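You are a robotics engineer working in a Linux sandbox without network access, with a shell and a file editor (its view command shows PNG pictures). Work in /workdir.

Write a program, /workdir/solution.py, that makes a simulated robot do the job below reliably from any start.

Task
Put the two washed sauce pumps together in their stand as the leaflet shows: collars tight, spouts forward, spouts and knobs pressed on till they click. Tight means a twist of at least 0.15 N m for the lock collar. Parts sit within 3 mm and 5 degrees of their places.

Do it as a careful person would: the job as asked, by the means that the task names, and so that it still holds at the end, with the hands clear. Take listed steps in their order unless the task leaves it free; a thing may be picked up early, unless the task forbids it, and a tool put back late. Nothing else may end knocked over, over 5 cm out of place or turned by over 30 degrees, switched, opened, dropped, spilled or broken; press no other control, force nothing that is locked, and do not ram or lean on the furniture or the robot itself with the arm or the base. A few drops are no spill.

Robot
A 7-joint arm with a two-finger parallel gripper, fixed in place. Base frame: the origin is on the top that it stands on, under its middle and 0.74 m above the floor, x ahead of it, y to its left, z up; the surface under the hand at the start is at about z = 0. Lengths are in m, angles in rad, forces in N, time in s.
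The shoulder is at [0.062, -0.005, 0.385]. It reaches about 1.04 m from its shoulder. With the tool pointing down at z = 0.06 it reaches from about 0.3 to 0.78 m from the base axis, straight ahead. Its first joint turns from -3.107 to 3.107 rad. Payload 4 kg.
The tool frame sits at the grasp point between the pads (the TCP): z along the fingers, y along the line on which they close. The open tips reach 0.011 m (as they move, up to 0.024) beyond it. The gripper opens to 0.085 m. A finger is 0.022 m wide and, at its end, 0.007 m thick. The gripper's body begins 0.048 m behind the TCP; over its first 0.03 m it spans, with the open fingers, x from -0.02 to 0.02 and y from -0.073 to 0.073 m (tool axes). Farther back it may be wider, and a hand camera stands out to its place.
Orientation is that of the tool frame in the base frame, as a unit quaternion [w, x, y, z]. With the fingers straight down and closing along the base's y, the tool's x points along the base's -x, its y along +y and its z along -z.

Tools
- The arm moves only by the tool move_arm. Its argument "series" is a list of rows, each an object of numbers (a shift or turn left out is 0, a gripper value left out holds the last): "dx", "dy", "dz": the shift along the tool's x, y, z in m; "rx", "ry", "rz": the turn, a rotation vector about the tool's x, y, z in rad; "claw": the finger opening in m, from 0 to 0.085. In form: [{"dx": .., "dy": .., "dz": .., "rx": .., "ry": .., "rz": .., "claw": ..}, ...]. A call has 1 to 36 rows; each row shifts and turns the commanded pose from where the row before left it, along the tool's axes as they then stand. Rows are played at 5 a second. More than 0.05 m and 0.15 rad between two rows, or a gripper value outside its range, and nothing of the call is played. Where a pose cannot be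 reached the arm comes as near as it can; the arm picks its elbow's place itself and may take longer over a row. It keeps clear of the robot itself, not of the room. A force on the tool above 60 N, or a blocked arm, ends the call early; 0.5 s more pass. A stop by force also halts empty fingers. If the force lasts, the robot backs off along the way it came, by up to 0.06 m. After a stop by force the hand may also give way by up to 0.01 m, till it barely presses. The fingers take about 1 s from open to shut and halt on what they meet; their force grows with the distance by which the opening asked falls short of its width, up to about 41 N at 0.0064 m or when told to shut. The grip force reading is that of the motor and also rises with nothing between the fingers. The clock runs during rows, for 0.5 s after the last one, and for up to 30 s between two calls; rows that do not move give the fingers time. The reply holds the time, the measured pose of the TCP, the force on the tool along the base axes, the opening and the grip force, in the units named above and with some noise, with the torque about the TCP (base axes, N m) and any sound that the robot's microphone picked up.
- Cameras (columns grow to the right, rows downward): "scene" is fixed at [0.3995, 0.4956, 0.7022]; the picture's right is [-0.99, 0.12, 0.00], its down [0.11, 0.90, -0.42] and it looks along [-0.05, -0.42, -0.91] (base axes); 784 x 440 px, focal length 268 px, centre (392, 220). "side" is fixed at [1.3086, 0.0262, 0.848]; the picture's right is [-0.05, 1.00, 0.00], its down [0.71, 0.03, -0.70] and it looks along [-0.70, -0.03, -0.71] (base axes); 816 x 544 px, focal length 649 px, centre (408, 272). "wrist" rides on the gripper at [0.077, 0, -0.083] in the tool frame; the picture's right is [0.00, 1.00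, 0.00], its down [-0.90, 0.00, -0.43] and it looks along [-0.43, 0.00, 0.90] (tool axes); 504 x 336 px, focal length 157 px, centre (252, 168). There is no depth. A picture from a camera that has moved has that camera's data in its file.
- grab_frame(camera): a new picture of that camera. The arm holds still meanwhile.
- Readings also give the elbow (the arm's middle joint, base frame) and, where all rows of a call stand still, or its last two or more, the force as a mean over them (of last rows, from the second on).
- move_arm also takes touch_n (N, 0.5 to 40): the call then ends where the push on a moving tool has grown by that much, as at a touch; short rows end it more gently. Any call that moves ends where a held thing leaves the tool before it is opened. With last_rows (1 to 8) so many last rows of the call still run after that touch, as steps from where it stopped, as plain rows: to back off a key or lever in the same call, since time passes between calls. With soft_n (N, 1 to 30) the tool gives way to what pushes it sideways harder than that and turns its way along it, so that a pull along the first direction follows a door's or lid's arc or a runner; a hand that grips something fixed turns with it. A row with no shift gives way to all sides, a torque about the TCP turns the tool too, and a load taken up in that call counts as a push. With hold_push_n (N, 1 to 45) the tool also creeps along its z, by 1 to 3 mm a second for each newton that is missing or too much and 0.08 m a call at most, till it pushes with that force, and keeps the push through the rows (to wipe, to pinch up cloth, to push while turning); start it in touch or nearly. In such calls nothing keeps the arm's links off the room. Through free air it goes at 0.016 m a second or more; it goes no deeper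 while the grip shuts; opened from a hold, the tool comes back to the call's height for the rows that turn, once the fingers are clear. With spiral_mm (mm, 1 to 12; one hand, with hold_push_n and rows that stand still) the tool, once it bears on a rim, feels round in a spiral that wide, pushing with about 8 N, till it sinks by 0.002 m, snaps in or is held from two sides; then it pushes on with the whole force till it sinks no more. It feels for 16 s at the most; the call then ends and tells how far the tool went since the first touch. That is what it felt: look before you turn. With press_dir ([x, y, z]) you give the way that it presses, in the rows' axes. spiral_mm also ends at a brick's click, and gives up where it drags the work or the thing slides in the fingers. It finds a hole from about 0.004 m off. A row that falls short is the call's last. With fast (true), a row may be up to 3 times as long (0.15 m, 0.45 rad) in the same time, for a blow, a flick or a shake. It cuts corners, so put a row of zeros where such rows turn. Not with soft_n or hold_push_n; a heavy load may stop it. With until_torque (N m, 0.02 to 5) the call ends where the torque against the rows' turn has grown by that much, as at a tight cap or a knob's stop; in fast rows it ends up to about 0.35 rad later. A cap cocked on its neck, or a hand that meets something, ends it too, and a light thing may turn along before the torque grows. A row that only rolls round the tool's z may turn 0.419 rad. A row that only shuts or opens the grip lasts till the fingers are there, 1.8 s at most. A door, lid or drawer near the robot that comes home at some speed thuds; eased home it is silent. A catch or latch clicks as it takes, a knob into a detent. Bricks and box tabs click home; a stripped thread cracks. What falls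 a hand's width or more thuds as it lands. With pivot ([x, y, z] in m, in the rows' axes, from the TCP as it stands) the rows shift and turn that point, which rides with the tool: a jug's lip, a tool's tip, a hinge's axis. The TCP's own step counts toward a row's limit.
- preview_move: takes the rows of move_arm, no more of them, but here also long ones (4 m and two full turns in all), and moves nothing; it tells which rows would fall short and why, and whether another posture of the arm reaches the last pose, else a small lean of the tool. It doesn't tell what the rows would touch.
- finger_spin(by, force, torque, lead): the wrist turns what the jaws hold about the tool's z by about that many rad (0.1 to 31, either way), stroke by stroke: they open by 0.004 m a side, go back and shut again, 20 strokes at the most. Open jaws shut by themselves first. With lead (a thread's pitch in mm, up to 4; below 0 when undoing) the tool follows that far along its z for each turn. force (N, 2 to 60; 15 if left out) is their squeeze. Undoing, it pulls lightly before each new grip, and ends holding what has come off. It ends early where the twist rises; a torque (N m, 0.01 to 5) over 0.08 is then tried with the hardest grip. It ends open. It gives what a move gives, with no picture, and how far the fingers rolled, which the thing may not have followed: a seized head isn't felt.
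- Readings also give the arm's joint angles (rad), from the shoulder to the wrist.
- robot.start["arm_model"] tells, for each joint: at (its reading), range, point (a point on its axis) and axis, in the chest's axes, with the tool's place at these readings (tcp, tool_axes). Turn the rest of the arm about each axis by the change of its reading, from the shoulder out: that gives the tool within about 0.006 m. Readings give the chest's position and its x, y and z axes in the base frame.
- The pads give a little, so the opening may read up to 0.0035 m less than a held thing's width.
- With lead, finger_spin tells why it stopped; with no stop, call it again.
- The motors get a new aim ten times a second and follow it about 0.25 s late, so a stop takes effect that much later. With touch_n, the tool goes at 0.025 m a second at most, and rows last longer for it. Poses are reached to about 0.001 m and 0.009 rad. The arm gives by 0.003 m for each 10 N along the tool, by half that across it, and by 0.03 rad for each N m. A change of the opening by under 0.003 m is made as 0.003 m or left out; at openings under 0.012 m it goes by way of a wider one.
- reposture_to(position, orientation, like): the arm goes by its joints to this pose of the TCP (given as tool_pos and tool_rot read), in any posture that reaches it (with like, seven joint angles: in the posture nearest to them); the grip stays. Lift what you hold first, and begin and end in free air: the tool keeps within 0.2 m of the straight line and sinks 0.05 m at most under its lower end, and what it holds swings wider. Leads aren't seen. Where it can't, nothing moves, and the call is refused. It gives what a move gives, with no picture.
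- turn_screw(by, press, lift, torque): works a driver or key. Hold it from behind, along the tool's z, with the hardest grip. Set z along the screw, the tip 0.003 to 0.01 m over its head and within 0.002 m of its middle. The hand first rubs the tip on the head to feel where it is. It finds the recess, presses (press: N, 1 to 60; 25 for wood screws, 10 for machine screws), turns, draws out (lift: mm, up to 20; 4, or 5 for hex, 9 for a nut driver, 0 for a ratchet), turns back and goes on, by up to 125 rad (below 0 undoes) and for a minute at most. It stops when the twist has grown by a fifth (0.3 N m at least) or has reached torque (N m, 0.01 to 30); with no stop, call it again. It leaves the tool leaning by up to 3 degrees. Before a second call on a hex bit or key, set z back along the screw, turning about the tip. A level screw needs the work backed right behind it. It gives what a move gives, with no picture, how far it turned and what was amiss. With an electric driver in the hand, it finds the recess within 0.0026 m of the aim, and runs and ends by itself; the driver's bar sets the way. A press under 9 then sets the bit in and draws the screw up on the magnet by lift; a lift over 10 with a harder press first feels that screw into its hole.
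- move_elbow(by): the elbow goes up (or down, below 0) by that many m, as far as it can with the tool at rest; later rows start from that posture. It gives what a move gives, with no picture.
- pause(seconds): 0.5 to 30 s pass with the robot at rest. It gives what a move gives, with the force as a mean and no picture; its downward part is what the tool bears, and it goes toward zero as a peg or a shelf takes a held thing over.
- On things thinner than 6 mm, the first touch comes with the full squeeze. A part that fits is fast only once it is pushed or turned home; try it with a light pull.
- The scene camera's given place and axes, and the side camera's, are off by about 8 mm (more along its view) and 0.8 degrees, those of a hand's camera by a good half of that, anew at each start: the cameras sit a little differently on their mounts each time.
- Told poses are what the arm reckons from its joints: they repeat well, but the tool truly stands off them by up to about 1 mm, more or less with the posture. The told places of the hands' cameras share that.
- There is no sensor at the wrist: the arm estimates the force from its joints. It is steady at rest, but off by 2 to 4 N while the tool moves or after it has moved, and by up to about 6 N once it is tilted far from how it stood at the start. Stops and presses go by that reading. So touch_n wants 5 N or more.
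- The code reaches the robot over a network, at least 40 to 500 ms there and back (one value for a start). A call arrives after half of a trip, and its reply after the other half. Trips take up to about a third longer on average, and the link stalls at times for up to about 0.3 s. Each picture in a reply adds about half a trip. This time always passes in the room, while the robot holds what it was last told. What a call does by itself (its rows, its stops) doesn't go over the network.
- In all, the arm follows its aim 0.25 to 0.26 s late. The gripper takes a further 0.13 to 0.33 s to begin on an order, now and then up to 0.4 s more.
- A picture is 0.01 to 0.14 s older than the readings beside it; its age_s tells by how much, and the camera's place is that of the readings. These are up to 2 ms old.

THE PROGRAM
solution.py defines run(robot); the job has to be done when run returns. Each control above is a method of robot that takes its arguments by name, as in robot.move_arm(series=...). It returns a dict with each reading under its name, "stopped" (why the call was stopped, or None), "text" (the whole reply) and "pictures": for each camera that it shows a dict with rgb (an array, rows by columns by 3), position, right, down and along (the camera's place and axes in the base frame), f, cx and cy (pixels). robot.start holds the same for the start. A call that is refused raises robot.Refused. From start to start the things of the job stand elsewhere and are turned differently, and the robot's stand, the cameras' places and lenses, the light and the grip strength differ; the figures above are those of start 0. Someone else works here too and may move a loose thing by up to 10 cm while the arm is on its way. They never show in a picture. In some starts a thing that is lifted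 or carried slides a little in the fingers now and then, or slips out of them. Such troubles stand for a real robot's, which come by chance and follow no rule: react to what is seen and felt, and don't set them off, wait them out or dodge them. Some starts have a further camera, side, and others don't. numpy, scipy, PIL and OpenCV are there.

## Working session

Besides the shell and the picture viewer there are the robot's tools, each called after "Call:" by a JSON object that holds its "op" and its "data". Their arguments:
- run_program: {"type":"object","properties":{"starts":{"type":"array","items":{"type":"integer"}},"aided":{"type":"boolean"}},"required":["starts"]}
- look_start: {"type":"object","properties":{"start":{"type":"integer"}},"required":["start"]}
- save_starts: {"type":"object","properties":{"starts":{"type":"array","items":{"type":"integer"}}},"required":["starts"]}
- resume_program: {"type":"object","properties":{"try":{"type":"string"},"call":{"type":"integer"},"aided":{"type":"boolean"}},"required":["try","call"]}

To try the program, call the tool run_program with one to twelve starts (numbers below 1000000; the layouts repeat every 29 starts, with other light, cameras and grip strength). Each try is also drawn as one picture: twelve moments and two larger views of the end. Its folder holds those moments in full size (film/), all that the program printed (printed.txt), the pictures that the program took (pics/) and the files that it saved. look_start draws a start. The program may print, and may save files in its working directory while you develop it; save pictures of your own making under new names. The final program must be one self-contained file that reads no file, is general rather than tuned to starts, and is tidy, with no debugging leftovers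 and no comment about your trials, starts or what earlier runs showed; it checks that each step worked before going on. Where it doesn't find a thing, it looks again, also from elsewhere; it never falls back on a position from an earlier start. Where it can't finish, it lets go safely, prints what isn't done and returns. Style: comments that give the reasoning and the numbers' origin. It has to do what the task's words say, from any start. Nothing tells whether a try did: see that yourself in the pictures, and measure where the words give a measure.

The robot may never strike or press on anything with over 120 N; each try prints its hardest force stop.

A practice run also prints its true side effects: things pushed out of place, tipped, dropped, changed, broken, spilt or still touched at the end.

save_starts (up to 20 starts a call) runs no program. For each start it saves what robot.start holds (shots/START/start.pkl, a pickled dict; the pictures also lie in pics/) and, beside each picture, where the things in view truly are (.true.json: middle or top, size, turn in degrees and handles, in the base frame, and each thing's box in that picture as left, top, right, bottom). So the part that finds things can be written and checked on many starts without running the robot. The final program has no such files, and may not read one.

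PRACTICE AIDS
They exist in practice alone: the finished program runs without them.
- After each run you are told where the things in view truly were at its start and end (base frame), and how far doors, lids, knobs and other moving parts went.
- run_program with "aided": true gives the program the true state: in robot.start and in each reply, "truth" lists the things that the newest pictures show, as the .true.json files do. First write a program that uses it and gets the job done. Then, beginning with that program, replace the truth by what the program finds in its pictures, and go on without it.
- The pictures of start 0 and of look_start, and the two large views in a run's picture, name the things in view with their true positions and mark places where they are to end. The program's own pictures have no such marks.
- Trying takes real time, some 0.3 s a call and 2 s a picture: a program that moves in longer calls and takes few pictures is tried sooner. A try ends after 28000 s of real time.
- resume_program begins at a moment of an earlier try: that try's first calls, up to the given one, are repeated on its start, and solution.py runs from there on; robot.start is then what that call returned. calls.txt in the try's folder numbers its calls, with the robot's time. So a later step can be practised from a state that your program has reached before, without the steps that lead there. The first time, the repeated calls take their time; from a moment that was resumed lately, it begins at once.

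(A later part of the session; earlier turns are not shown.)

```bash
cd /workdir && ls && wc -l src/*.py
```

```text
build.py
dev
pics
runs
shots
solution.py
src
start0
    98 src/a_base.py
   157 src/b_shape.py
   251 src/c_models.py
   274 src/d_vision.py
   183 src/e_arm.py
   178 src/f_room.py
   292 src/g_find.py
   101 src/h_survey.py
   223 src/i_grasp.py
   230 src/j_handle.py
   318 src/k_job.py
  2305 total
```

```bash
cd /workdir && cat src/a_base.py src/b_shape.py src/c_models.py
```

```text
import contextlib
import copy
import functools
import heapq
import itertools

import numpy as np
import cv2
from scipy import ndimage
from scipy.spatial.transform import Rotation

MM = 0.001
DEG = np.pi / 180
EX, EY, EZ = np.eye(3)


# ---------------------------------------------------------------------------
# Rigid motions. A pose is a 4 x 4 matrix, in metres.
# ---------------------------------------------------------------------------

def norm(v):
    return np.linalg.norm(v, axis=-1)


def unit(v):
    v = np.asarray(v, float)
    return v / np.maximum(norm(v), 1e-12)[..., None]


def rot(v):
    return cv2.Rodrigues(np.asarray(v, float))[0]


def rotvec(R):
    return Rotation.from_matrix(R).as_rotvec()


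def pose(p=(0, 0, 0), R=None):
    T = np.eye(4)
    T[:3, 3] = p
    if R is not None:
        T[:3, :3] = R
    return T


def turn(axis, angle):
    return pose(R=rot(np.asarray(axis) * angle))


def flat(x, y, z=0.0, yaw=0.0):
    """An upright pose."""
    return pose((x, y, z), rot(EZ * yaw))


def up(h):
    return pose((0, 0, h))


def inv(T):
    return pose(-T[:3, :3].T @ T[:3, 3], T[:3, :3].T)


def apply(T, P):
    return np.asarray(P) @ T[:3, :3].T + T[:3, 3]


def yaw_of(T):
    return np.arctan2(T[1, 0] - T[0, 1], T[0, 0] + T[1, 1])


def tilt_of(T):
    return np.arccos(np.clip(T[2, 2], -1, 1))


def wrap(a):
    return (a + np.pi) % (2 * np.pi) - np.pi


def between(a, b):
    """The shortest rotation that takes the direction a to b."""
    axis = np.cross(a, b)
    return rot(unit(axis) * np.arctan2(norm(axis), np.dot(a, b)))


def gap(A, B):
    """Distance and angle between two poses."""
    return norm(A[:3, 3] - B[:3, 3]), norm(rotvec(A[:3, :3].T @ B[:3, :3]))


def blend(A, B, s):
    step = rotvec(A[:3, :3].T @ B[:3, :3]) * s
    return pose(A[:3, 3] + s * (B[:3, 3] - A[:3, 3]), A[:3, :3] @ rot(step))


def across(axis):
    """Two unit vectors square to an axis and to each other."""
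    u = unit(np.cross(axis, EX if abs(axis[0]) < 0.9 else EY))
    return u, np.cross(axis, u)


# ---------------------------------------------------------------------------
# Shapes: the edges that a camera sees, and the solids that hide or block.
# ---------------------------------------------------------------------------

class Shape:
    """A rigid thing made of boxes and rods. It is described in mm and kept in m.

    An edge sample has a point, a tangent, and a shade: a direction in which the
    picture gets brighter across the edge, or zero where that can't be told.
    """

    def __init__(self, step=3.0):
        self.step = step
        self.fixed = np.zeros((0, 9))
        self.rounds = np.zeros((0, 9))
        self.boxes = np.zeros((0, 6))
        self.rods = np.zeros((0, 7))

    def _spread(self, length):
        n = max(2, round(length / self.step))
        return ((np.arange(n) + 0.5) / n)[:, None]

    def _add(self, P, T, shade):
        rows = np.hstack(np.broadcast_arrays(P * MM, T, np.asarray(shade, float)))
        self.fixed = np.vstack([self.fixed, rows])

    def line(self, a, b, shade=(0, 0, 0)):
        a, b = np.array(a, float), np.array(b, float)
        self._add(a + self._spread(norm(b - a)) * (b - a), unit(b - a), shade)

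    def frame(self, x0, x1, y0, y1, z, shade=0, corner=0):
        """A level rectangle; shade 1 is brighter outside, -1 brighter inside."""
        for x, side in ((x0, -1), (x1, 1)):
            self.line((x, y0 + corner, z), (x, y1 - corner, z), shade * side * EX)
        for y, side in ((y0, -1), (y1, 1)):
            self.line((x0 + corner, y, z), (x1 - corner, y, z), shade * side * EY)

    def circle(self, centre, r, shade=0):
        """A level circle; shade as for a frame."""
        a = 2 * np.pi * self._spread(max(2 * np.pi * r, 16 * self.step))
        out = np.cos(a) * EX + np.sin(a) * EY
        self._add(np.array(centre) + r * out, np.cross(EZ, out), shade * out)

    def outline(self, a, b, r, r2=None):
        """The two flanks of a rod or cone, which depend on the point of view."""
        a, b = np.array(a, float), np.array(b, float)
        s = self._spread(norm(b - a))
        r2 = r if r2 is None else r2
        rows = np.broadcast_arrays((a + s * (b - a)) * MM, unit(b - a))
        rest = np.broadcast_arrays((r + s * (r2 - r)) * MM, (r2 - r) / norm(b - a), 0.0)
        self.rounds = np.vstack([self.rounds, np.hstack([*rows, *rest])])

    def sphere(self, centre, r):
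        a = np.pi * (np.arange(12) + 0.5) / 12
        rows = [[*np.array(centre) * MM, 0, 0, 0, r * MM, t, 1] for t in a]
        self.rounds = np.vstack([self.rounds, rows])

    def box(self, x0, x1, y0, y1, z0, z1):
        self.boxes = np.vstack([self.boxes, np.array([x0, y0, z0, x1, y1, z1]) * MM])

    def rod(self, a, b, r):
        self.rods = np.vstack([self.rods, np.array([*a, *b, r]) * MM])

    def drum(self, x, r, z0, z1, ends=(True, True)):
        """An upright cylinder with its edges."""
        self.rod((x, 0, z0), (x, 0, z1), r)
        self.outline((x, 0, z0), (x, 0, z1), r)
        for z, seen in zip((z0, z1), ends):
            if seen:
                self.circle((x, 0, z), r)

    def edges(self, eye):
        """Points, tangents and shades of all edges for an eye in the shape's frame."""
        if not len(self.rounds):
            return self.fixed[:, :3], self.fixed[:, 3:6], self.fixed[:, 6:]
        C, A = self.rounds[:, :3], self.rounds[:, 3:6]
        r, slope, ball = self.rounds[:, 6], self.rounds[:, 7], self.rounds[:, 8] > 0
        sight = eye - C
        high = np.sum(sight * A, 1)
        toward = sight - high[:, None] * A
        far = np.maximum(norm(toward), 1e-6)
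        toward = toward / far[:, None]
        side = np.cross(A, toward)
        lean = np.where(ball, r / far, (r + slope * high) / far)
        if ball.any():
            u, v = across(toward[ball][0])
            side[ball] = np.outer(np.cos(slope[ball]), u) + np.outer(np.sin(slope[ball]), v)
        # An eye within the cone sees no flank; the samples then sink into the solid.
        r = np.where(np.abs(lean) < 1, r, 0)[:, None]
        lean = np.clip(lean, -1, 1)[:, None]
        P, T = [self.fixed[:, :3]], [self.fixed[:, 3:6]]
        for sign in (1, -1):
            out = lean * toward + sign * np.sqrt(1 - lean ** 2) * side
            P.append(C + r * out)
            T.append(np.where(ball[:, None], np.cross(toward, side), A + slope[:, None] * out))
        return np.vstack(P), np.vstack(T), np.vstack([self.fixed[:, 6:], np.zeros((2 * len(C), 3))])

    def hides(self, P, eye, grow=-0.3 * MM):
        """Whether a solid lies between each point and the eye (all in the shape's frame)."""
        D = eye - P
        hidden = np.zeros(len(P), bool)
        if len(self.boxes):
            rate = 1 / np.where(np.abs(D) < 1e-9, 1e-9, D)[:, None]
            t0 = (self.boxes[:, :3] - grow - P[:, None]) * rate
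            t1 = (self.boxes[:, 3:] + grow - P[:, None]) * rate
            enter = np.maximum(np.minimum(t0, t1).max(2), 0)
            hidden |= (enter < np.minimum(np.maximum(t0, t1).min(2), 1)).any(1)
        if len(self.rods):
            start, span = self.rods[:, :3], self.rods[:, 3:6] - self.rods[:, :3]
            axis, offset = unit(span), P[:, None] - start
            h, dh = np.sum(offset * axis, 2), D @ axis.T
            dh = np.where(np.abs(dh) < 1e-9, 1e-9, dh)
            a = np.maximum(np.sum(D * D, 1)[:, None] - dh * dh, 1e-12)
            b = np.sum(offset * D[:, None], 2) - h * dh
            c = np.sum(offset * offset, 2) - h * h - (self.rods[:, 6] + grow) ** 2
            root = np.sqrt(np.maximum(b * b - a * c, 0))
            t0, t1 = (-grow - h) / dh, (norm(span) + grow - h) / dh
            enter = np.maximum(np.maximum((-b - root) / a, np.minimum(t0, t1)), 0)
            hidden |= (enter < np.minimum(np.minimum((root - b) / a, np.maximum(t0, t1)), 1)).any(1)
        return hidden

    def distance(self, P):
        """Signed distance of points (in the shape's frame) from the solids."""
        d = np.full(len(P), np.inf)
        for box in self.boxes:
            q = np.maximum(box[:3] - P, P - box[3:])
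            d = np.minimum(d, norm(np.maximum(q, 0)) + np.minimum(q.max(1), 0))
        for rod in self.rods:
            span, offset = rod[3:6] - rod[:3], P - rod[:3]
            h = offset @ unit(span)
            wide = np.sqrt(np.maximum(np.sum(offset * offset, 1) - h * h, 0)) - rod[6]
            long = np.maximum(-h, h - norm(span))
            outside = np.hypot(np.maximum(wide, 0), np.maximum(long, 0))
            d = np.minimum(d, outside + np.minimum(np.maximum(wide, long), 0))
        return d

    def cloud(self, step):
        """Points on the faces of the solids, about step mm apart."""
        def ticks(a, b):
            return np.linspace(a, b, max(2, round((b - a) / (step * MM)) + 1))

        points = []
        for box in self.boxes:
            grid = np.stack(np.meshgrid(*map(ticks, box[:3], box[3:])), -1).reshape(-1, 3)
            points.append(grid[((grid == box[:3]) | (grid == box[3:])).any(1)])
        for rod in self.rods:
            start, span, r = rod[:3], rod[3:6] - rod[:3], rod[6]
            u, v = across(unit(span))
            hoops = [(h, r) for h in ticks(0, norm(span))]
            hoops += [(h, q) for h in (0, norm(span)) for q in ticks(0, r)[:-1]]
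            for h, q in hoops:
                a = np.linspace(0, 2 * np.pi, max(12, round(2 * np.pi * q / (step * MM))), False)
                points.append(start + h * unit(span) + q * (np.outer(np.cos(a), u)
                                                            + np.outer(np.sin(a), v)))
        return np.vstack(points)


# ---------------------------------------------------------------------------
# The things of the job. All sizes are in mm and were measured in close pictures.
# A part's frame has z up and x forward as it is mounted, and its foot at z = 0.
# ---------------------------------------------------------------------------

UPRIGHT, ON_SIDE, UPSIDE_DOWN = (0, 0, -1), (1, 0, 0), (0, 0, 1)
# Heights over the table: of a mat, and of the plate of a cover that sits on its jar.
MAT_TOP, PLATE_TOP = 8 * MM, 119 * MM


class Kind(Shape):
    """A shape with what is needed to find and to hold it.

    turns: how many turns about z look alike (0 for a round thing).
    rests: the directions, in its frame, that may point down when it lies loose.
    falls: further such directions, that come about only by a fall.
    twins: half turns (about these axes) after which it has much the same outline.
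    holds: where the pads may sit, as (from, to, width, closing way or None, cost):
           a line between two faces, or the axis of a round section.
    """

    def __init__(self, name, step, turns=1, rests=(UPRIGHT,), falls=(), twins=(), colour=None):
        super().__init__(step)
        self.name, self.turns, self.twins, self.colour = name, turns, twins, colour
        self.rests, self.falls = [unit(d) for d in rests], [unit(d) for d in falls]
        self.holds = []

    def hold(self, a, b, width, closing=None, cost=0.0):
        self.holds.append((np.array(a) * MM, np.array(b) * MM, width * MM, closing, cost))

    def finish(self, step=4):
        self.points = self.cloud(step)
        self.middle = (self.points.min(0) + self.points.max(0)) / 2
        self.radius = norm(self.points - self.middle).max()
        return self


def make_jar():
    k = Kind('jar', 4, 2, falls=(ON_SIDE, (0, 1, 0), UPSIDE_DOWN))
    k.frame(-54, 54, -29, 29, 108, shade=-1, corner=4)
    k.frame(-51, 51, -26, 26, 108, shade=1, corner=3)
    k.frame(-54, 54, -29, 29, 0, corner=4)
    k.box(-54, 54, -29, 29, 0, 3)
    for s in (-1, 1):
        k.box(*sorted((51 * s, 54 * s)), -29, 29, 0, 108)
        k.box(-54, 54, *sorted((26 * s, 29 * s)), 0, 108)
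        for y in (-29, 29):
            k.line((54 * s, y, 4), (54 * s, y, 104))
        k.hold((38 * s, 0, 84), (38 * s, 0, 108), 58, EY, 1.5)
        k.hold((52.5 * s, 0, 84), (52.5 * s, 0, 108), 3, EX, 3.0)
        k.hold((0, 27.5 * s, 84), (0, 27.5 * s, 108), 3, EY, 3.0)
    k.hold((0, 0, 84), (0, 0, 108), 58, EY)
    return k.finish()


def make_cover():
    # Toppled, it rests on an edge of its plate and on the foot of its cylinder or riser.
    k = Kind('cover', 4, 1, (UPRIGHT, (0, 1, -0.16), (0, -1, -0.16)),
             ((-1, 0, -0.25), (1, 0, -0.2), (0.16, 0, 1)), (EZ,))
    k.frame(-56, 56, -31, 31, 93)
    k.frame(-56, 56, -31, 31, 90)
    k.box(-56, 56, -31, 31, 90, 93)
    k.frame(-50, 50, -25, 25, 81)
    k.box(-50, 50, -25, 25, 81, 90)
    k.drum(-17, 16.5, 0, 81, (True, False))
    k.drum(32, 5.75, 2, 81, (False, False))
    k.box(0, 32, -5.5, 5.5, 2, 12)
    k.step = 2.5
    k.drum(-17, 16.4, 93, 110)
    k.circle((-17, 0, 110), 13)
    k.drum(32, 11, 93, 102)
    k.circle((32, 0, 102), 7.8)
    # The plate's edges fix its heading in the fingers; the round neck does not.
    k.hold((-16, 0, 91.5), (6, 0, 91.5), 62, EY)
    k.hold((-17, 0, 94), (-17, 0, 110), 32.8, None, 1.5)
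    k.hold((-17, 0, 50), (-17, 0, 76), 33, None, 3.0)
    return k.finish()


def make_ball():
    k = Kind('ball', 2, 0, colour='blue')
    k.sphere((0, 0, 8.5), 8.5)
    # Three drums stand for the sphere, and keep within its outline.
    for r, h in ((8, 2.8), (6, 6), (3, 8)):
        k.rod((0, 0, 8.5 - h), (0, 0, 8.5 + h), r)
    k.hold((0, 0, 7), (0, 0, 10), 17)
    return k.finish(3)


def make_plunger():
    k = Kind('plunger', 2.5, 0, falls=(ON_SIDE,))
    k.drum(0, 12.25, 0, 5)
    k.rod((0, 0, 5), (0, 0, 57), 10)
    k.drum(0, 12.25, 57, 69)
    k.drum(0, 6, 69, 129, (False, True))
    k.drum(0, 3.75, 129, 137, (False, True))
    k.hold((0, 0, 104), (0, 0, 129), 12)
    k.hold((0, 0, 72), (0, 0, 94), 12, None, 1.0)
    return k.finish()


def make_collar():
    k = Kind('collar', 2.5, 0, falls=(ON_SIDE, UPSIDE_DOWN), twins=(EY,), colour='black')
    k.drum(0, 21.5, 0, 18)
    k.circle((0, 0, 18), 7)
    k.circle((0, 0, 0), 17.5)
    k.hold((0, 0, 2), (0, 0, 18), 43)
    return k.finish()


def make_ring():
    k = Kind('ring', 2, 0, (UPRIGHT, ON_SIDE))
    k.drum(0, 12, 0, 16)
    for z in (0, 16):
        k.circle((0, 0, z), 6.5, shade=1)
    k.hold((0, 0, 1), (0, 0, 16), 24)
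    return k.finish(3)


def make_knob(colour):
    k = Kind(colour + ' knob', 2.5, 0, falls=(UPSIDE_DOWN, (1, 0, -0.33)), colour=colour)
    k.drum(0, 14, 0, 12, (True, False))
    k.drum(0, 18, 12, 22)
    k.rod((0, 0, 22), (0, 0, 26), 13)
    k.hold((0, 0, 12), (0, 0, 23), 36)
    return k.finish()


def make_valve():
    k = Kind('valve', 1.5, 0, (UPRIGHT, ON_SIDE), twins=(EX,), colour='orange')
    k.drum(0, 6.6, 0, 16, (True, False))
    k.outline((0, 0, 16), (0, 0, 22), 6.6, 3.5)
    k.circle((0, 0, 22), 3.5)
    k.rod((0, 0, 16), (0, 0, 22), 3.5)
    k.hold((0, 0, 5), (0, 0, 16), 13.2)
    return k.finish(3)


def make_spout():
    # It can't stand; it lies on the cup's shoulder and on the tube.
    k = Kind('spout', 2, 1, ((0, 1, 0.29), (0, -1, 0.29)))
    k.drum(0, 15, 0, 26.6)
    k.circle((0, 0, 0), 11.5)
    k.outline((0, 0, 26.6), (0, 0, 33), 15, 6.4)
    k.rod((0, 0, 26.6), (0, 0, 30), 10)
    tube = [(0, 0, 33), (0, 0, 48), (3.2, 0, 54.5), (10.3, 0, 57.6), (46, 0, 55.8), (54, 0, 51.6),
            (57.8, 0, 41)]
    for a, b in zip(tube, tube[1:]):
        k.outline(a, b, 5.4)
        k.rod(a, b, 5.4)
    # Flat pads on the tube's bend fix its heading; on the cup they do not.
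    k.hold((2, 0, 36), (2, 0, 60), 10.8, EY)
    k.hold((0, 0, 3), (0, 0, 26), 30, None, 3.0)
    k.hold((0, 0, 34), (0, 0, 48), 10.8, None, 4.0)
    return k.finish(3)


BAY_PITCH = 97.6


def make_stand():
    k = Kind('stand', 4, 2)
    k.box(-61, 61, -85, 85, 0, 8)
    for y in (-BAY_PITCH / 2, BAY_PITCH / 2):
        k.frame(-57.8, 57.8, y - 33.2, y + 33.2, 47, shade=1, corner=3)
        k.frame(-62.3, 62.3, y - 36.8, y + 36.8, 47, shade=-1, corner=3)
        for s in (-1, 1):
            k.box(*sorted((58 * s, 62 * s)), y - 36.5, y + 36.5, 8, 47)
            k.box(-62, 62, *sorted((y + 33.5 * s, y + 36.5 * s)), 8, 47)
    return k.finish(5)


PLUNGER_HOLDERS = ((-105.5, -83), (-105.5, -23.5))
SPOUT_PEGS = ((-123.6, 34.2), (-123.6, 88.4))
MAT_HALF = np.array([149, 109]) * MM


def make_mat(name):
    k = Kind(name, 5, 1, colour='green')
    k.frame(-148.6, 148.6, -108.6, 108.6, 8, shade=1, corner=6)
    k.box(-148.6, 148.6, -108.6, 108.6, 0, 8)
    if name == 'jar mat':
        for y in (-55.5, 55.5):
            k.box(-111, -28, y - 21, y + 21, 8, 41)
    else:
        for x, y in PLUNGER_HOLDERS:
            k.rod((x, y, 8), (x, y, 35), 17)
        for x, y in SPOUT_PEGS:
            k.rod((x, y, 8), (x, y, 21), 10.6)
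        for y in (-77, -25):
            k.rod((116, y, 8), (116, y, 11), 7.5)
    return k.finish(6)


def make_leaflet():
    """The board in its own plane: x goes down along it to its foot, z out of its print."""
    k = Kind('leaflet', 6)
    k.frame(-298, 0, -210, 210, 0)
    k.box(-298, 0, -210, 210, -4, 0)
    return k.finish(8)


def make_pedestal():
    """The robot's own foot, plate, column and camera post, in the base frame."""
    k = Kind('pedestal', 6)
    k.rod((0, 0, 0), (0, 0, 30), 150)
    k.box(-110, 122, -150, 232, 30, 92)
    k.rod((60, 0, 92), (60, 0, 440), 58)
    k.rod((-55, 190, 92), (-55, 190, 700), 45)
    return k.finish(12)


JAR, COVER, BALL, PLUNGER = make_jar(), make_cover(), make_ball(), make_plunger()
COLLAR, RING, VALVE, SPOUT = make_collar(), make_ring(), make_valve(), make_spout()
RED_KNOB, YELLOW_KNOB = make_knob('red'), make_knob('yellow')
STAND, LEAFLET, PEDESTAL = make_stand(), make_leaflet(), make_pedestal()
JAR_MAT, PARTS_MAT = make_mat('jar mat'), make_mat('parts mat')
SEATS = {PLUNGER: PLUNGER_HOLDERS, SPOUT: SPOUT_PEGS}
# The parts of the set, those first that are the hardest to mistake.
KIT = {RED_KNOB: 1, YELLOW_KNOB: 1, BALL: 2, VALVE: 2, COVER: 2, JAR: 2, COLLAR: 2, PLUNGER: 2,
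       SPOUT: 2, RING: 2}


def tip_reach(width):
    """How far the tips stand beyond the TCP: each finger swings on a link of 57.5 mm."""
    return np.sqrt((57.5 * MM) ** 2 - (width / 2 - 5.5 * MM) ** 2) - 33 * MM


@functools.lru_cache(maxsize=None)
def hand(width_mm):
    """The gripper and the wrist in the tool frame. All but the fingers has 3 mm to spare."""
    k, h, tip = Shape(), width_mm / 2, tip_reach(width_mm * MM) / MM
    for s in (-1, 1):
        k.box(-11, 11, *sorted((s * h, s * (h + 7))), tip - 38, tip)
        k.box(-11, 11, *sorted((s * (h + 6), s * (h + 13))), tip - 45, tip - 5)
        k.box(-16, 16, *sorted((s * (h + 10), s * (h + 25))), tip - 50, tip - 27)
        k.box(-20, 20, *sorted((s * (h + 4), s * (h + 39))), -70, tip - 36)
    wide = max(69, h + 37)
    k.box(-23, 23, -wide, wide, -98, -44)
    k.rod((0, 0, -92), (0, 0, -200), 47)
    k.rod((0, 0, -200), (0, 0, -360), 58)
    k.box(-61, -30, -25, 25, -122, -79)
    k.box(40, 81, -49, 49, -175, -129)
    # The camera's own housing comes last: it blocks, but it hides nothing from the camera.
    k.box(30, 101, -16, 16, -130, -79)
    k.corners = k.cloud(40)
    k.seen = Shape()
    k.seen.boxes = k.boxes[:9]
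    return k
```

```bash
cd /workdir && cat src/d_vision.py src/e_arm.py
```

```text
# ---------------------------------------------------------------------------
# Pictures, and fitting the shapes to the edges in them.
# ---------------------------------------------------------------------------

class Thing:
    """A thing at a pose, with the pictures that were taken since it last moved."""

    def __init__(self, kind, T, views=()):
        self.kind, self.T, self.views = kind, T, list(views)
        self.mounted = False
        self.level = False
        self.failures = 0

    @property
    def middle(self):
        return apply(self.T, self.kind.middle)


# Hue ranges in degrees. Shade turns orange towards red, so the two overlap a little.
HUES = {'red': (-20, 9), 'orange': (7, 34), 'yellow': (36, 64), 'green': (100, 175),
        'blue': (200, 250)}


def balanced(image):
    """Take out the colour cast: most of what is bright and pale (table, floor, leaflet) is grey."""
    pixels = image[::4, ::4].reshape(-1, 3)
    light = pixels.max(1)
    pale = pixels[(light > np.percentile(light, 50)) & (pixels.min(1) > 0.6 * light)]
    if len(pale) < 50:
        return image
    grey = np.median(pale, 0)
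    return np.minimum(image * (grey.mean() / grey), 255)


class View:
    """A picture. mount is the camera's offset from its told pose, shared by its pictures."""

    def __init__(self, picture, mount, tool=None, width=None):
        self.f = picture['f']
        self.centre = np.array([picture['cx'], picture['cy']]) - 0.5
        u, _, v = np.linalg.svd(np.array([picture[k] for k in ('right', 'down', 'along')]).T)
        self.told, self.mount = pose(picture['position'], u @ v), mount
        self.tool, self.width, self.held = tool, width, None
        self.image = balanced(cv2.GaussianBlur(np.asarray(picture['rgb'], np.float32), (0, 0), 0.6))
        self.size = np.array(self.image.shape[1::-1])
        self.masks = {}

    @property
    def T(self):
        return self.told @ pose(self.mount[:3], rot(self.mount[3:]))

    def project(self, P):
        C = apply(inv(self.T), P)
        return self.centre + self.f * C[..., :2] / np.maximum(C[..., 2:], 1e-3)

    def at(self, image, pixels):
        pixels = np.asarray(pixels, np.float32)
        return cv2.remap(image, pixels[..., 0], pixels[..., 1], cv2.INTER_CUBIC,
                         borderMode=cv2.BORDER_REPLICATE)

    def shows(self, P, others=()):
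        """Which points lie in the picture, hidden neither by the hand nor by these things."""
        eye, pixels = self.T[:3, 3], self.project(P)
        shown = ((pixels > 4) & (pixels < self.size - 5)).all(1)
        # A mat counts as thinner than it is, lest it hide the foot of what stands on it.
        blocks = [(t.kind, t.T, -3 * MM if t.kind.colour == 'green' else -0.3 * MM) for t in others]
        if self.tool is not None:
            blocks.append((hand(round(self.width / MM)).seen, self.tool, 1.2 * MM))
        for shape, T, grow in blocks:
            if shown.any():
                back = inv(T)
                shown[shown] = ~shape.hides(apply(back, P[shown]), apply(back, eye), grow)
        return shown

    def mask(self, colour):
        """1 where a pixel has that colour, 0 where not."""
        if colour not in self.masks:
            hue, strength, light = cv2.split(cv2.cvtColor(self.image, cv2.COLOR_RGB2HSV))
            if colour == 'black':
                found = (light < 0.52 * np.percentile(light, 85)) & (strength < 0.4)
            else:
                low, high = HUES[colour]
                found = ((hue - low) % 360 < high - low) & (light > 25)
                found &= strength > (0.28 if colour == 'green' else 0.42)
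            self.masks[colour] = found.astype(np.float32)
        return self.masks[colour]

    def clear(self):
        """1 where the picture shows the room, 0 where it shows the hand or what that holds."""
        if 'clear' not in self.masks:
            mask = np.ones(self.size[::-1], np.float32)
            solids = []
            if self.tool is not None:
                for box in hand(round(self.width / MM)).seen.boxes:
                    corners = list(itertools.product(*box.reshape(2, 3).T))
                    solids.append(apply(self.tool, corners))
            if self.held is not None:
                solids.append(apply(self.held.T, self.held.kind.points))
            for solid in solids:
                hull = cv2.convexHull(self.project(solid).clip(-9999, 9999).astype(np.int32))
                cv2.fillConvexPoly(mask, hull, 0)
            self.masks['clear'] = cv2.erode(mask, np.ones((7, 7)), borderValue=0)
        return self.masks['clear']


class Trace:
    """The edges of one thing that one picture should show."""

    def __init__(self, thing, view, others):
        self.thing, self.view = thing, view
        eye = view.T[:3, 3]
        local_eye = apply(inv(thing.T), eye)
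        P = thing.kind.edges(local_eye)[0]
        index = np.flatnonzero(~thing.kind.hides(P, local_eye))
        self.whole = len(index)
        sight = thing.middle - eye
        near = []
        for other in itertools.chain(others, [view.held] if view.held else []):
            along = np.clip((other.middle - eye) @ sight / (sight @ sight), 0, 1)
            if (other is not thing and norm(eye + along * sight - other.middle)
                    < other.kind.radius + thing.kind.radius):
                near.append(other)
        self.index = index[view.shows(apply(thing.T, P[index]), near)]

    def locate(self):
        """Bring the samples to the thing's present pose; gives their weights."""
        view, T = self.view, self.thing.T
        P, tangent, shade = (a[self.index] for a in
                             self.thing.kind.edges(apply(inv(T), view.T[:3, 3])))
        self.points = apply(T, P)
        self.pixels = view.project(self.points)
        along = view.project(apply(T, P + MM * unit(tangent))) - self.pixels
        self.normals = unit(along)[:, ::-1] * (1, -1)
        # Light falls from above, so the shades hold only for a thing that is upright.
        lit = view.project(apply(T, P + MM * shade * (T[2, 2] > 0.7))) - self.pixels
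        self.signs = np.sign(np.sum(lit * self.normals, 1))
        # Samples less than 3 px apart tell much the same, and share their weight.
        return np.minimum(norm(along) * self.thing.kind.step / 3, 1)

    def slopes(self, reach):
        """The picture's contrast across each edge, at offsets of half a pixel."""
        offsets = np.arange(-reach - 1, reach + 1.01, 0.5)
        lines = self.view.at(self.view.image, self.pixels[:, None]
                             + offsets[:, None] * self.normals[:, None])
        change = lines[:, 2:] - lines[:, :-2]
        return offsets[1:-1], norm(change) * (self.signs[:, None] * change.sum(2) >= 0)

    def equations(self, reach):
        """Offsets to the edges found within reach px, weights, and their derivatives
        by the thing's motion about its middle and by the camera's mount."""
        weight = self.locate()
        offsets, slope = self.slopes(reach)
        inner = slope[:, 1:-1]
        peak = (inner >= slope[:, :-2]) & (inner > slope[:, 2:])
        appeal = peak * np.sqrt(inner) * np.exp(-(offsets[1:-1] / reach) ** 2)
        best, rows = appeal.argmax(1) + 1, np.arange(len(slope))
        before, top, after = (slope[rows, best + k] for k in (-1, 0, 1))
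        offset = offsets[best] + 0.25 * (before - after) / np.minimum(before - 2 * top + after, -1e-6)
        # Grain makes slopes of up to about 4 grey levels; from about 12 on an edge is plain.
        weight = weight * (appeal.max(1) > 0) * top ** 2 / (top ** 2 + 12 ** 2)
        weight = weight / (1 + (offset / (0.4 * reach)) ** 2)
        # The samples of one picture share much of their error: they are worth 20 at the most.
        weight = weight / (1 + weight.sum() / 20) / EDGE_NOISE ** 2
        camera = self.view.T
        C = apply(inv(camera), self.points)
        depth = np.maximum(C[:, 2:], 0.01)
        pull = np.c_[self.normals, -np.sum(self.normals * C[:, :2] / depth, 1)] * self.view.f / depth
        world = pull @ camera[:3, :3].T
        by_thing = np.c_[world, np.cross(self.points - self.thing.middle, world)]
        return offset, weight, by_thing, -np.c_[pull, np.cross(C, pull)]

    def support(self):
        """For each sample its weight, and how well an edge runs right there (up to 1)."""
        weight = self.locate()
        offsets, slope = self.slopes(3)
        on = slope[:, np.abs(offsets) < 0.6].max(1)
        off = slope[:, np.abs(offsets) > 1.4]
        step = 0.5 * self.normals[:, ::-1] * (1, -1)
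        ends = self.view.at(self.view.image, self.pixels[:, None] + np.stack([step, -step], 1))
        lengthwise = norm(ends[:, 0] - ends[:, 1])
        # Grain and clutter change as much along the line as across; a shadow is no sharper
        # on the line than beside it.
        beside = np.minimum(off[:, :4].min(1), off[:, 4:].min(1))
        edge = np.maximum(on - 1.5 * lengthwise - beside, 0)
        return weight, edge / (edge + 0.25 * on + 4)


# An edge is placed to about this many px, counting what the simple shapes leave out.
EDGE_NOISE = 0.6
COARSE, FINE = (5, 4, 3, 2, 2, 1.5), (3, 2, 1.5, 1.5)


def spread(shift, lift, lean, heading):
    """Standard deviations of a pose, from mm and degrees."""
    return np.array([shift * MM, shift * MM, lift * MM, lean * DEG, lean * DEG, heading * DEG])


def traces(thing, views, others):
    found = (Trace(thing, view, others) for view in views)
    return [trace for trace in found if len(trace.index) > 5]


def nudge(thing, step):
    middle = thing.middle
    thing.T = pose(middle + step[:3], rot(step[3:])) @ pose(-middle) @ thing.T


def fit(thing, views, others, doubt, reaches=FINE, axes=np.eye(3)):
    """Move a thing onto its edges. doubt tells how far off it may be, along these axes."""
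    both = np.kron(np.eye(2), axes)
    prior = both @ np.diag(doubt ** -2.0) @ both.T
    moved = np.zeros(6)
    for k, reach in enumerate(reaches):
        if k % 2 == 0:
            seen = traces(thing, views, others)
        normal, right = prior.copy(), -prior @ moved
        for trace in seen:
            offset, weight, J, _ = trace.equations(reach)
            normal += J.T @ (J * weight[:, None])
            right += J.T @ (weight * offset)
        step = np.linalg.solve(normal, right)
        moved += step
        nudge(thing, step)


def support(thing, views, others):
    """How well the pictures bear out a thing's edges (0 to 1), and the share that is in sight."""
    seen = traces(thing, views, others)
    if not seen:
        return 0.0, 0.0
    weight, good = np.hstack([trace.support() for trace in seen])
    # A few samples prove little, so three blank ones are counted in.
    return weight @ good / (weight.sum() + 3), max(len(t.index) / t.whole for t in seen)


def paint(thing, views, others, colour):
    """The share of a thing's face that has a colour."""
    found = []
    for view in views:
        P = thing.kind.points
        P = P[~thing.kind.hides(P, apply(inv(thing.T), view.T[:3, 3]))]
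        # Drawn in a little, as the colours blend at the outline.
        P = apply(thing.T, thing.kind.middle + 0.75 * (P - thing.kind.middle))
        P = P[view.shows(P, [t for t in others if t is not thing])]
        if len(P):
            found.append(view.at(view.mask(colour), view.project(P)[None])[0])
    return float(np.hstack(found).mean()) if found else 0.0


def calibrate(mount, things, others, reaches):
    """Fit the hand camera's mount together with things that stand level at known heights."""
    # The mount is told to about 4 mm and half a degree.
    own = np.diag(np.repeat([4 * MM, 0.5 * DEG], 3) ** -2.0)
    each = np.diag(spread(20, 0.1, 0.05, 10) ** -2.0)
    for reach in reaches:
        normal, right, parts = own.copy(), -own @ mount, []
        for thing in things:
            A, B, b = each.copy(), np.zeros((6, 6)), np.zeros(6)
            for trace in traces(thing, thing.views, others):
                offset, weight, J, K = trace.equations(reach)
                A += J.T @ (J * weight[:, None])
                B += J.T @ (K * weight[:, None])
                b += J.T @ (weight * offset)
                normal += K.T @ (K * weight[:, None])
                right += K.T @ (weight * offset)
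            normal -= B.T @ np.linalg.solve(A, B)
            right -= B.T @ np.linalg.solve(A, b)
            parts.append((A, B, b))
        step = np.linalg.solve(normal, right)
        mount += step
        for thing, (A, B, b) in zip(things, parts):
            nudge(thing, np.linalg.solve(A, b - B @ step) * (1, 1, 0, 0, 0, 1))


# ---------------------------------------------------------------------------
# The arm: what it reaches, and its moves.
# ---------------------------------------------------------------------------

class Trouble(Exception):
    """A step went wrong; looking again and starting the step anew may mend it."""


class Slipped(Trouble):
    """The part has left the hand."""


# From the arm's model: the shoulder, and the lengths to elbow, wrist and TCP.
SHOULDER = np.array([0.06, 0, 0.385])
UPPER_ARM, FOREARM, HAND_LENGTH = 0.4208, 0.3143, 0.3095
# The elbow's range puts the wrist 0.244 to 0.735 m from the shoulder; some is kept to spare.
NEAREST, FARTHEST = 0.258, 0.722
DOWN = np.diag([-1.0, 1, -1])


def to_chart(T):
    """A tool pose as the arm feels it: the wrist's radius and bearing, the TCP's height, and
    the tool's roll and lean against that bearing. The last joint's stop lies at roll 0, so a
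    straight line between two such points never runs into it."""
    wrist = T[:3, 3] - HAND_LENGTH * T[:3, 2] - SHOULDER
    bearing = np.arctan2(wrist[1], wrist[0])
    R = rot(-bearing * EZ) @ T[:3, :3]
    lean = between(-EZ, R[:, 2])
    roll = yaw_of(lean.T @ R @ DOWN) % (2 * np.pi)
    return np.array([norm(wrist[:2]), bearing, T[2, 3], roll, *cv2.Rodrigues(lean)[0][:2, 0]])


def from_chart(point):
    """The inverse; a wrist out of reach is drawn in to the nearest radius that it has."""
    radius, bearing, height, roll = point[:4]
    R = rot(bearing * EZ) @ rot([*point[4:], 0]) @ rot(roll * EZ) @ DOWN
    rise = height - HAND_LENGTH * R[2, 2] - SHOULDER[2]
    limits = np.array([NEAREST - 4 * MM, FARTHEST + 4 * MM])
    radius = np.clip(radius, *np.sqrt(np.maximum(limits ** 2 - rise ** 2, 0)))
    p = SHOULDER + radius * np.array([np.cos(bearing), np.sin(bearing), 0]) + HAND_LENGTH * R[:, 2]
    return pose((p[0], p[1], height), R)


def strain(T):
    """How awkward tool poses are with the elbow up: 0 for easy, infinite if out of reach."""
    axis = T[..., :3, 2]
    wrist = T[..., :3, 3] - HAND_LENGTH * axis - SHOULDER
    far, out = norm(wrist), unit(wrist * (1, 1, 0))
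    cosine = (UPPER_ARM ** 2 + far ** 2 - FOREARM ** 2) / (2 * UPPER_ARM * far)
    lift = (np.arcsin(wrist[..., 2] / far) + np.arccos(np.clip(cosine, -1, 1)))[..., None]
    forearm = unit(wrist - UPPER_ARM * (np.cos(lift) * out + np.sin(lift) * EZ))
    side = np.cross(EZ, out)
    Q = np.stack([np.cross(side, forearm), side, forearm], -2) @ T[..., :3, :3]
    bend = np.arccos(np.clip(Q[..., 2, 2], -1, 1))
    # Joints 5 and 7 share the twist. With the wrist nearly straight, joint 5 need not turn.
    twist = -np.arctan2(Q[..., 1, 0] - Q[..., 0, 1], Q[..., 0, 0] + Q[..., 1, 1])
    fifth = np.arctan2(-Q[..., 1, 2], np.abs(Q[..., 0, 2]) + 0.1) * np.sign(Q[..., 0, 2])
    seventh = np.maximum(np.abs(wrap(twist - np.pi) - fifth), np.abs(wrap(twist - np.pi)))

    def ramp(value, easy, limit):
        share = np.maximum((value - easy) / (limit - easy), 0)
        return np.where(share > 1, np.inf, 2 * share ** 2)

    # Joint 6 ends at 2.04 rad and joint 7 at 3.05 rad.
    return (ramp(far, 0.67, FARTHEST) + ramp(far, 0.30, NEAREST) + ramp(bend, 1.6, 1.95)
            + ramp(seventh, 2.1, 2.8) + ramp(np.abs(fifth), 0.7, 2.2))


def shifted(T, by):
    return pose(by) @ T


def row_count(A, B, stride=0.046):
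    """Rows needed between two poses: one may hold 0.05 m and 0.15 rad."""
    distance, angle = gap(A, B)
    return max(distance / stride, angle / 0.135)


def as_rows(T, poses):
    rows = []
    for goal in poses:
        step = inv(T) @ goal
        values = map(float, (*step[:3, 3], *rotvec(step[:3, :3])))
        rows.append(dict(zip(('dx', 'dy', 'dz', 'rx', 'ry', 'rz'), values)))
        T = goal
    return rows


class Arm:
    def __init__(self, robot):
        self.robot = robot
        self.mount = np.zeros(6)
        self.clicked = False
        self.read(robot.start)

    def read(self, reply):
        turned = Rotation.from_quat(np.roll(reply['tool_rot'], -1)).as_matrix()
        self.T = pose(reply['tool_pos'], turned)
        self.width = min(max(reply['gripper_width'], 0), 0.085)
        self.reply, self.stop = reply, reply['stopped'] or ''
        self.clicked |= any(sound in str(reply.get('heard')) for sound in ('snap', 'click'))
        if 'left the tool' in self.stop:
            raise Slipped('the part slipped out of the fingers')

    def chart(self):
        """The present chart point; the last joint tells on which side of its stop it is."""
        point = to_chart(self.T)
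        roll = self.reply['joint angles'][6] + np.pi
        point[3] += 2 * np.pi * round((roll - point[3]) / (2 * np.pi))
        return point

    def play(self, poses, claw=None, **options):
        """Go through poses that lie a row apart. A touch that was asked for ends it quietly."""
        for first in range(0, len(poses), 36):
            rows = as_rows(self.T, poses[first:first + 36])
            if claw is not None:
                rows[0]['claw'] = float(claw)
            self.read(self.robot.move_arm(series=rows, **options))
            if self.stop and 'as was asked' in self.stop:
                return
            if self.stop:
                raise Trouble(f'the arm was stopped ({self.stop})')
            if any('out of reach' in key for key in self.reply):
                raise Trouble('a pose was out of reach')

    def follow(self, path, claw=None, stride=0.046, **options):
        """Go along a path from the present pose, easing in and out."""
        path = [self.T] + list(path)
        marks = np.cumsum([0] + [row_count(a, b, stride) + 1e-6 for a, b in zip(path, path[1:])])
        speeds = np.r_[0.5, np.ones(int(np.ceil(max(marks[-1] - 1.2, 0)))), 0.5, 0.2]
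        places = np.interp(np.cumsum(speeds) / speeds.sum() * marks[-1], marks, range(len(path)))
        places = [(min(int(p), len(path) - 2), p) for p in places]
        self.play([blend(path[k], path[k + 1], p - k) for k, p in places], claw, **options)

    def settle(self, T):
        """A move ends about 1 mm off; small moves that follow take most of that out."""
        for _ in range(3):
            distance, angle = gap(self.T, T)
            if distance < 0.35 * MM and angle < 0.3 * DEG:
                return
            self.follow([T]) if row_count(self.T, T) > 0.2 else self.play([T])

    def feel(self, T, force=8):
        """Creep towards a pose; whether something stopped the tool on the way."""
        count = int(np.ceil(row_count(self.T, T, 4 * MM)))
        self.play([blend(self.T, T, (k + 1) / count) for k in range(count)], touch_n=force)
        return bool(self.stop)

    def jaws(self, opening):
        self.read(self.robot.move_arm(series=[{'claw': float(opening)}]))

    def press(self, forces):
        """Push straight down, harder each time, until something clicks; then ease off."""
        idle = self.reply['force'][2]
        down = [float(v) for v in self.T[:3, :3].T @ -EZ]
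        for force in forces:
            if self.clicked:
                break
            if force <= 45:
                self.read(self.robot.move_arm(series=[{'dz': 0.0}] * 9, hold_push_n=force, press_dir=down))
            else:
                # Beyond what the robot holds by itself: the arm gives by 0.3 mm or more a newton.
                lacking = force - (self.reply['force'][2] - idle)
                self.play([shifted(self.T, -EZ * np.clip(lacking, 0, 12) * 0.3 * MM)] * 4)
        for _ in range(4):
            load = self.reply['force'][2] - idle
            if load > 7:
                self.play([shifted(self.T, EZ * load * 0.25 * MM)])

    def can_follow(self, path):
        """Ask the robot whether it would keep to a path; it knows its own elbow best."""
        pick = np.unique(np.linspace(0, len(path) - 1, 30).round().astype(int))
        try:
            reply = self.robot.preview_move(series=as_rows(self.T, [path[k] for k in pick]))
        except self.robot.Refused:
            return False
        return 'would fall short' not in reply

    def snap(self):
        picture = self.robot.grab_frame(camera='wrist')['pictures']['wrist']
        return View(picture, self.mount, self.T, self.width)
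```

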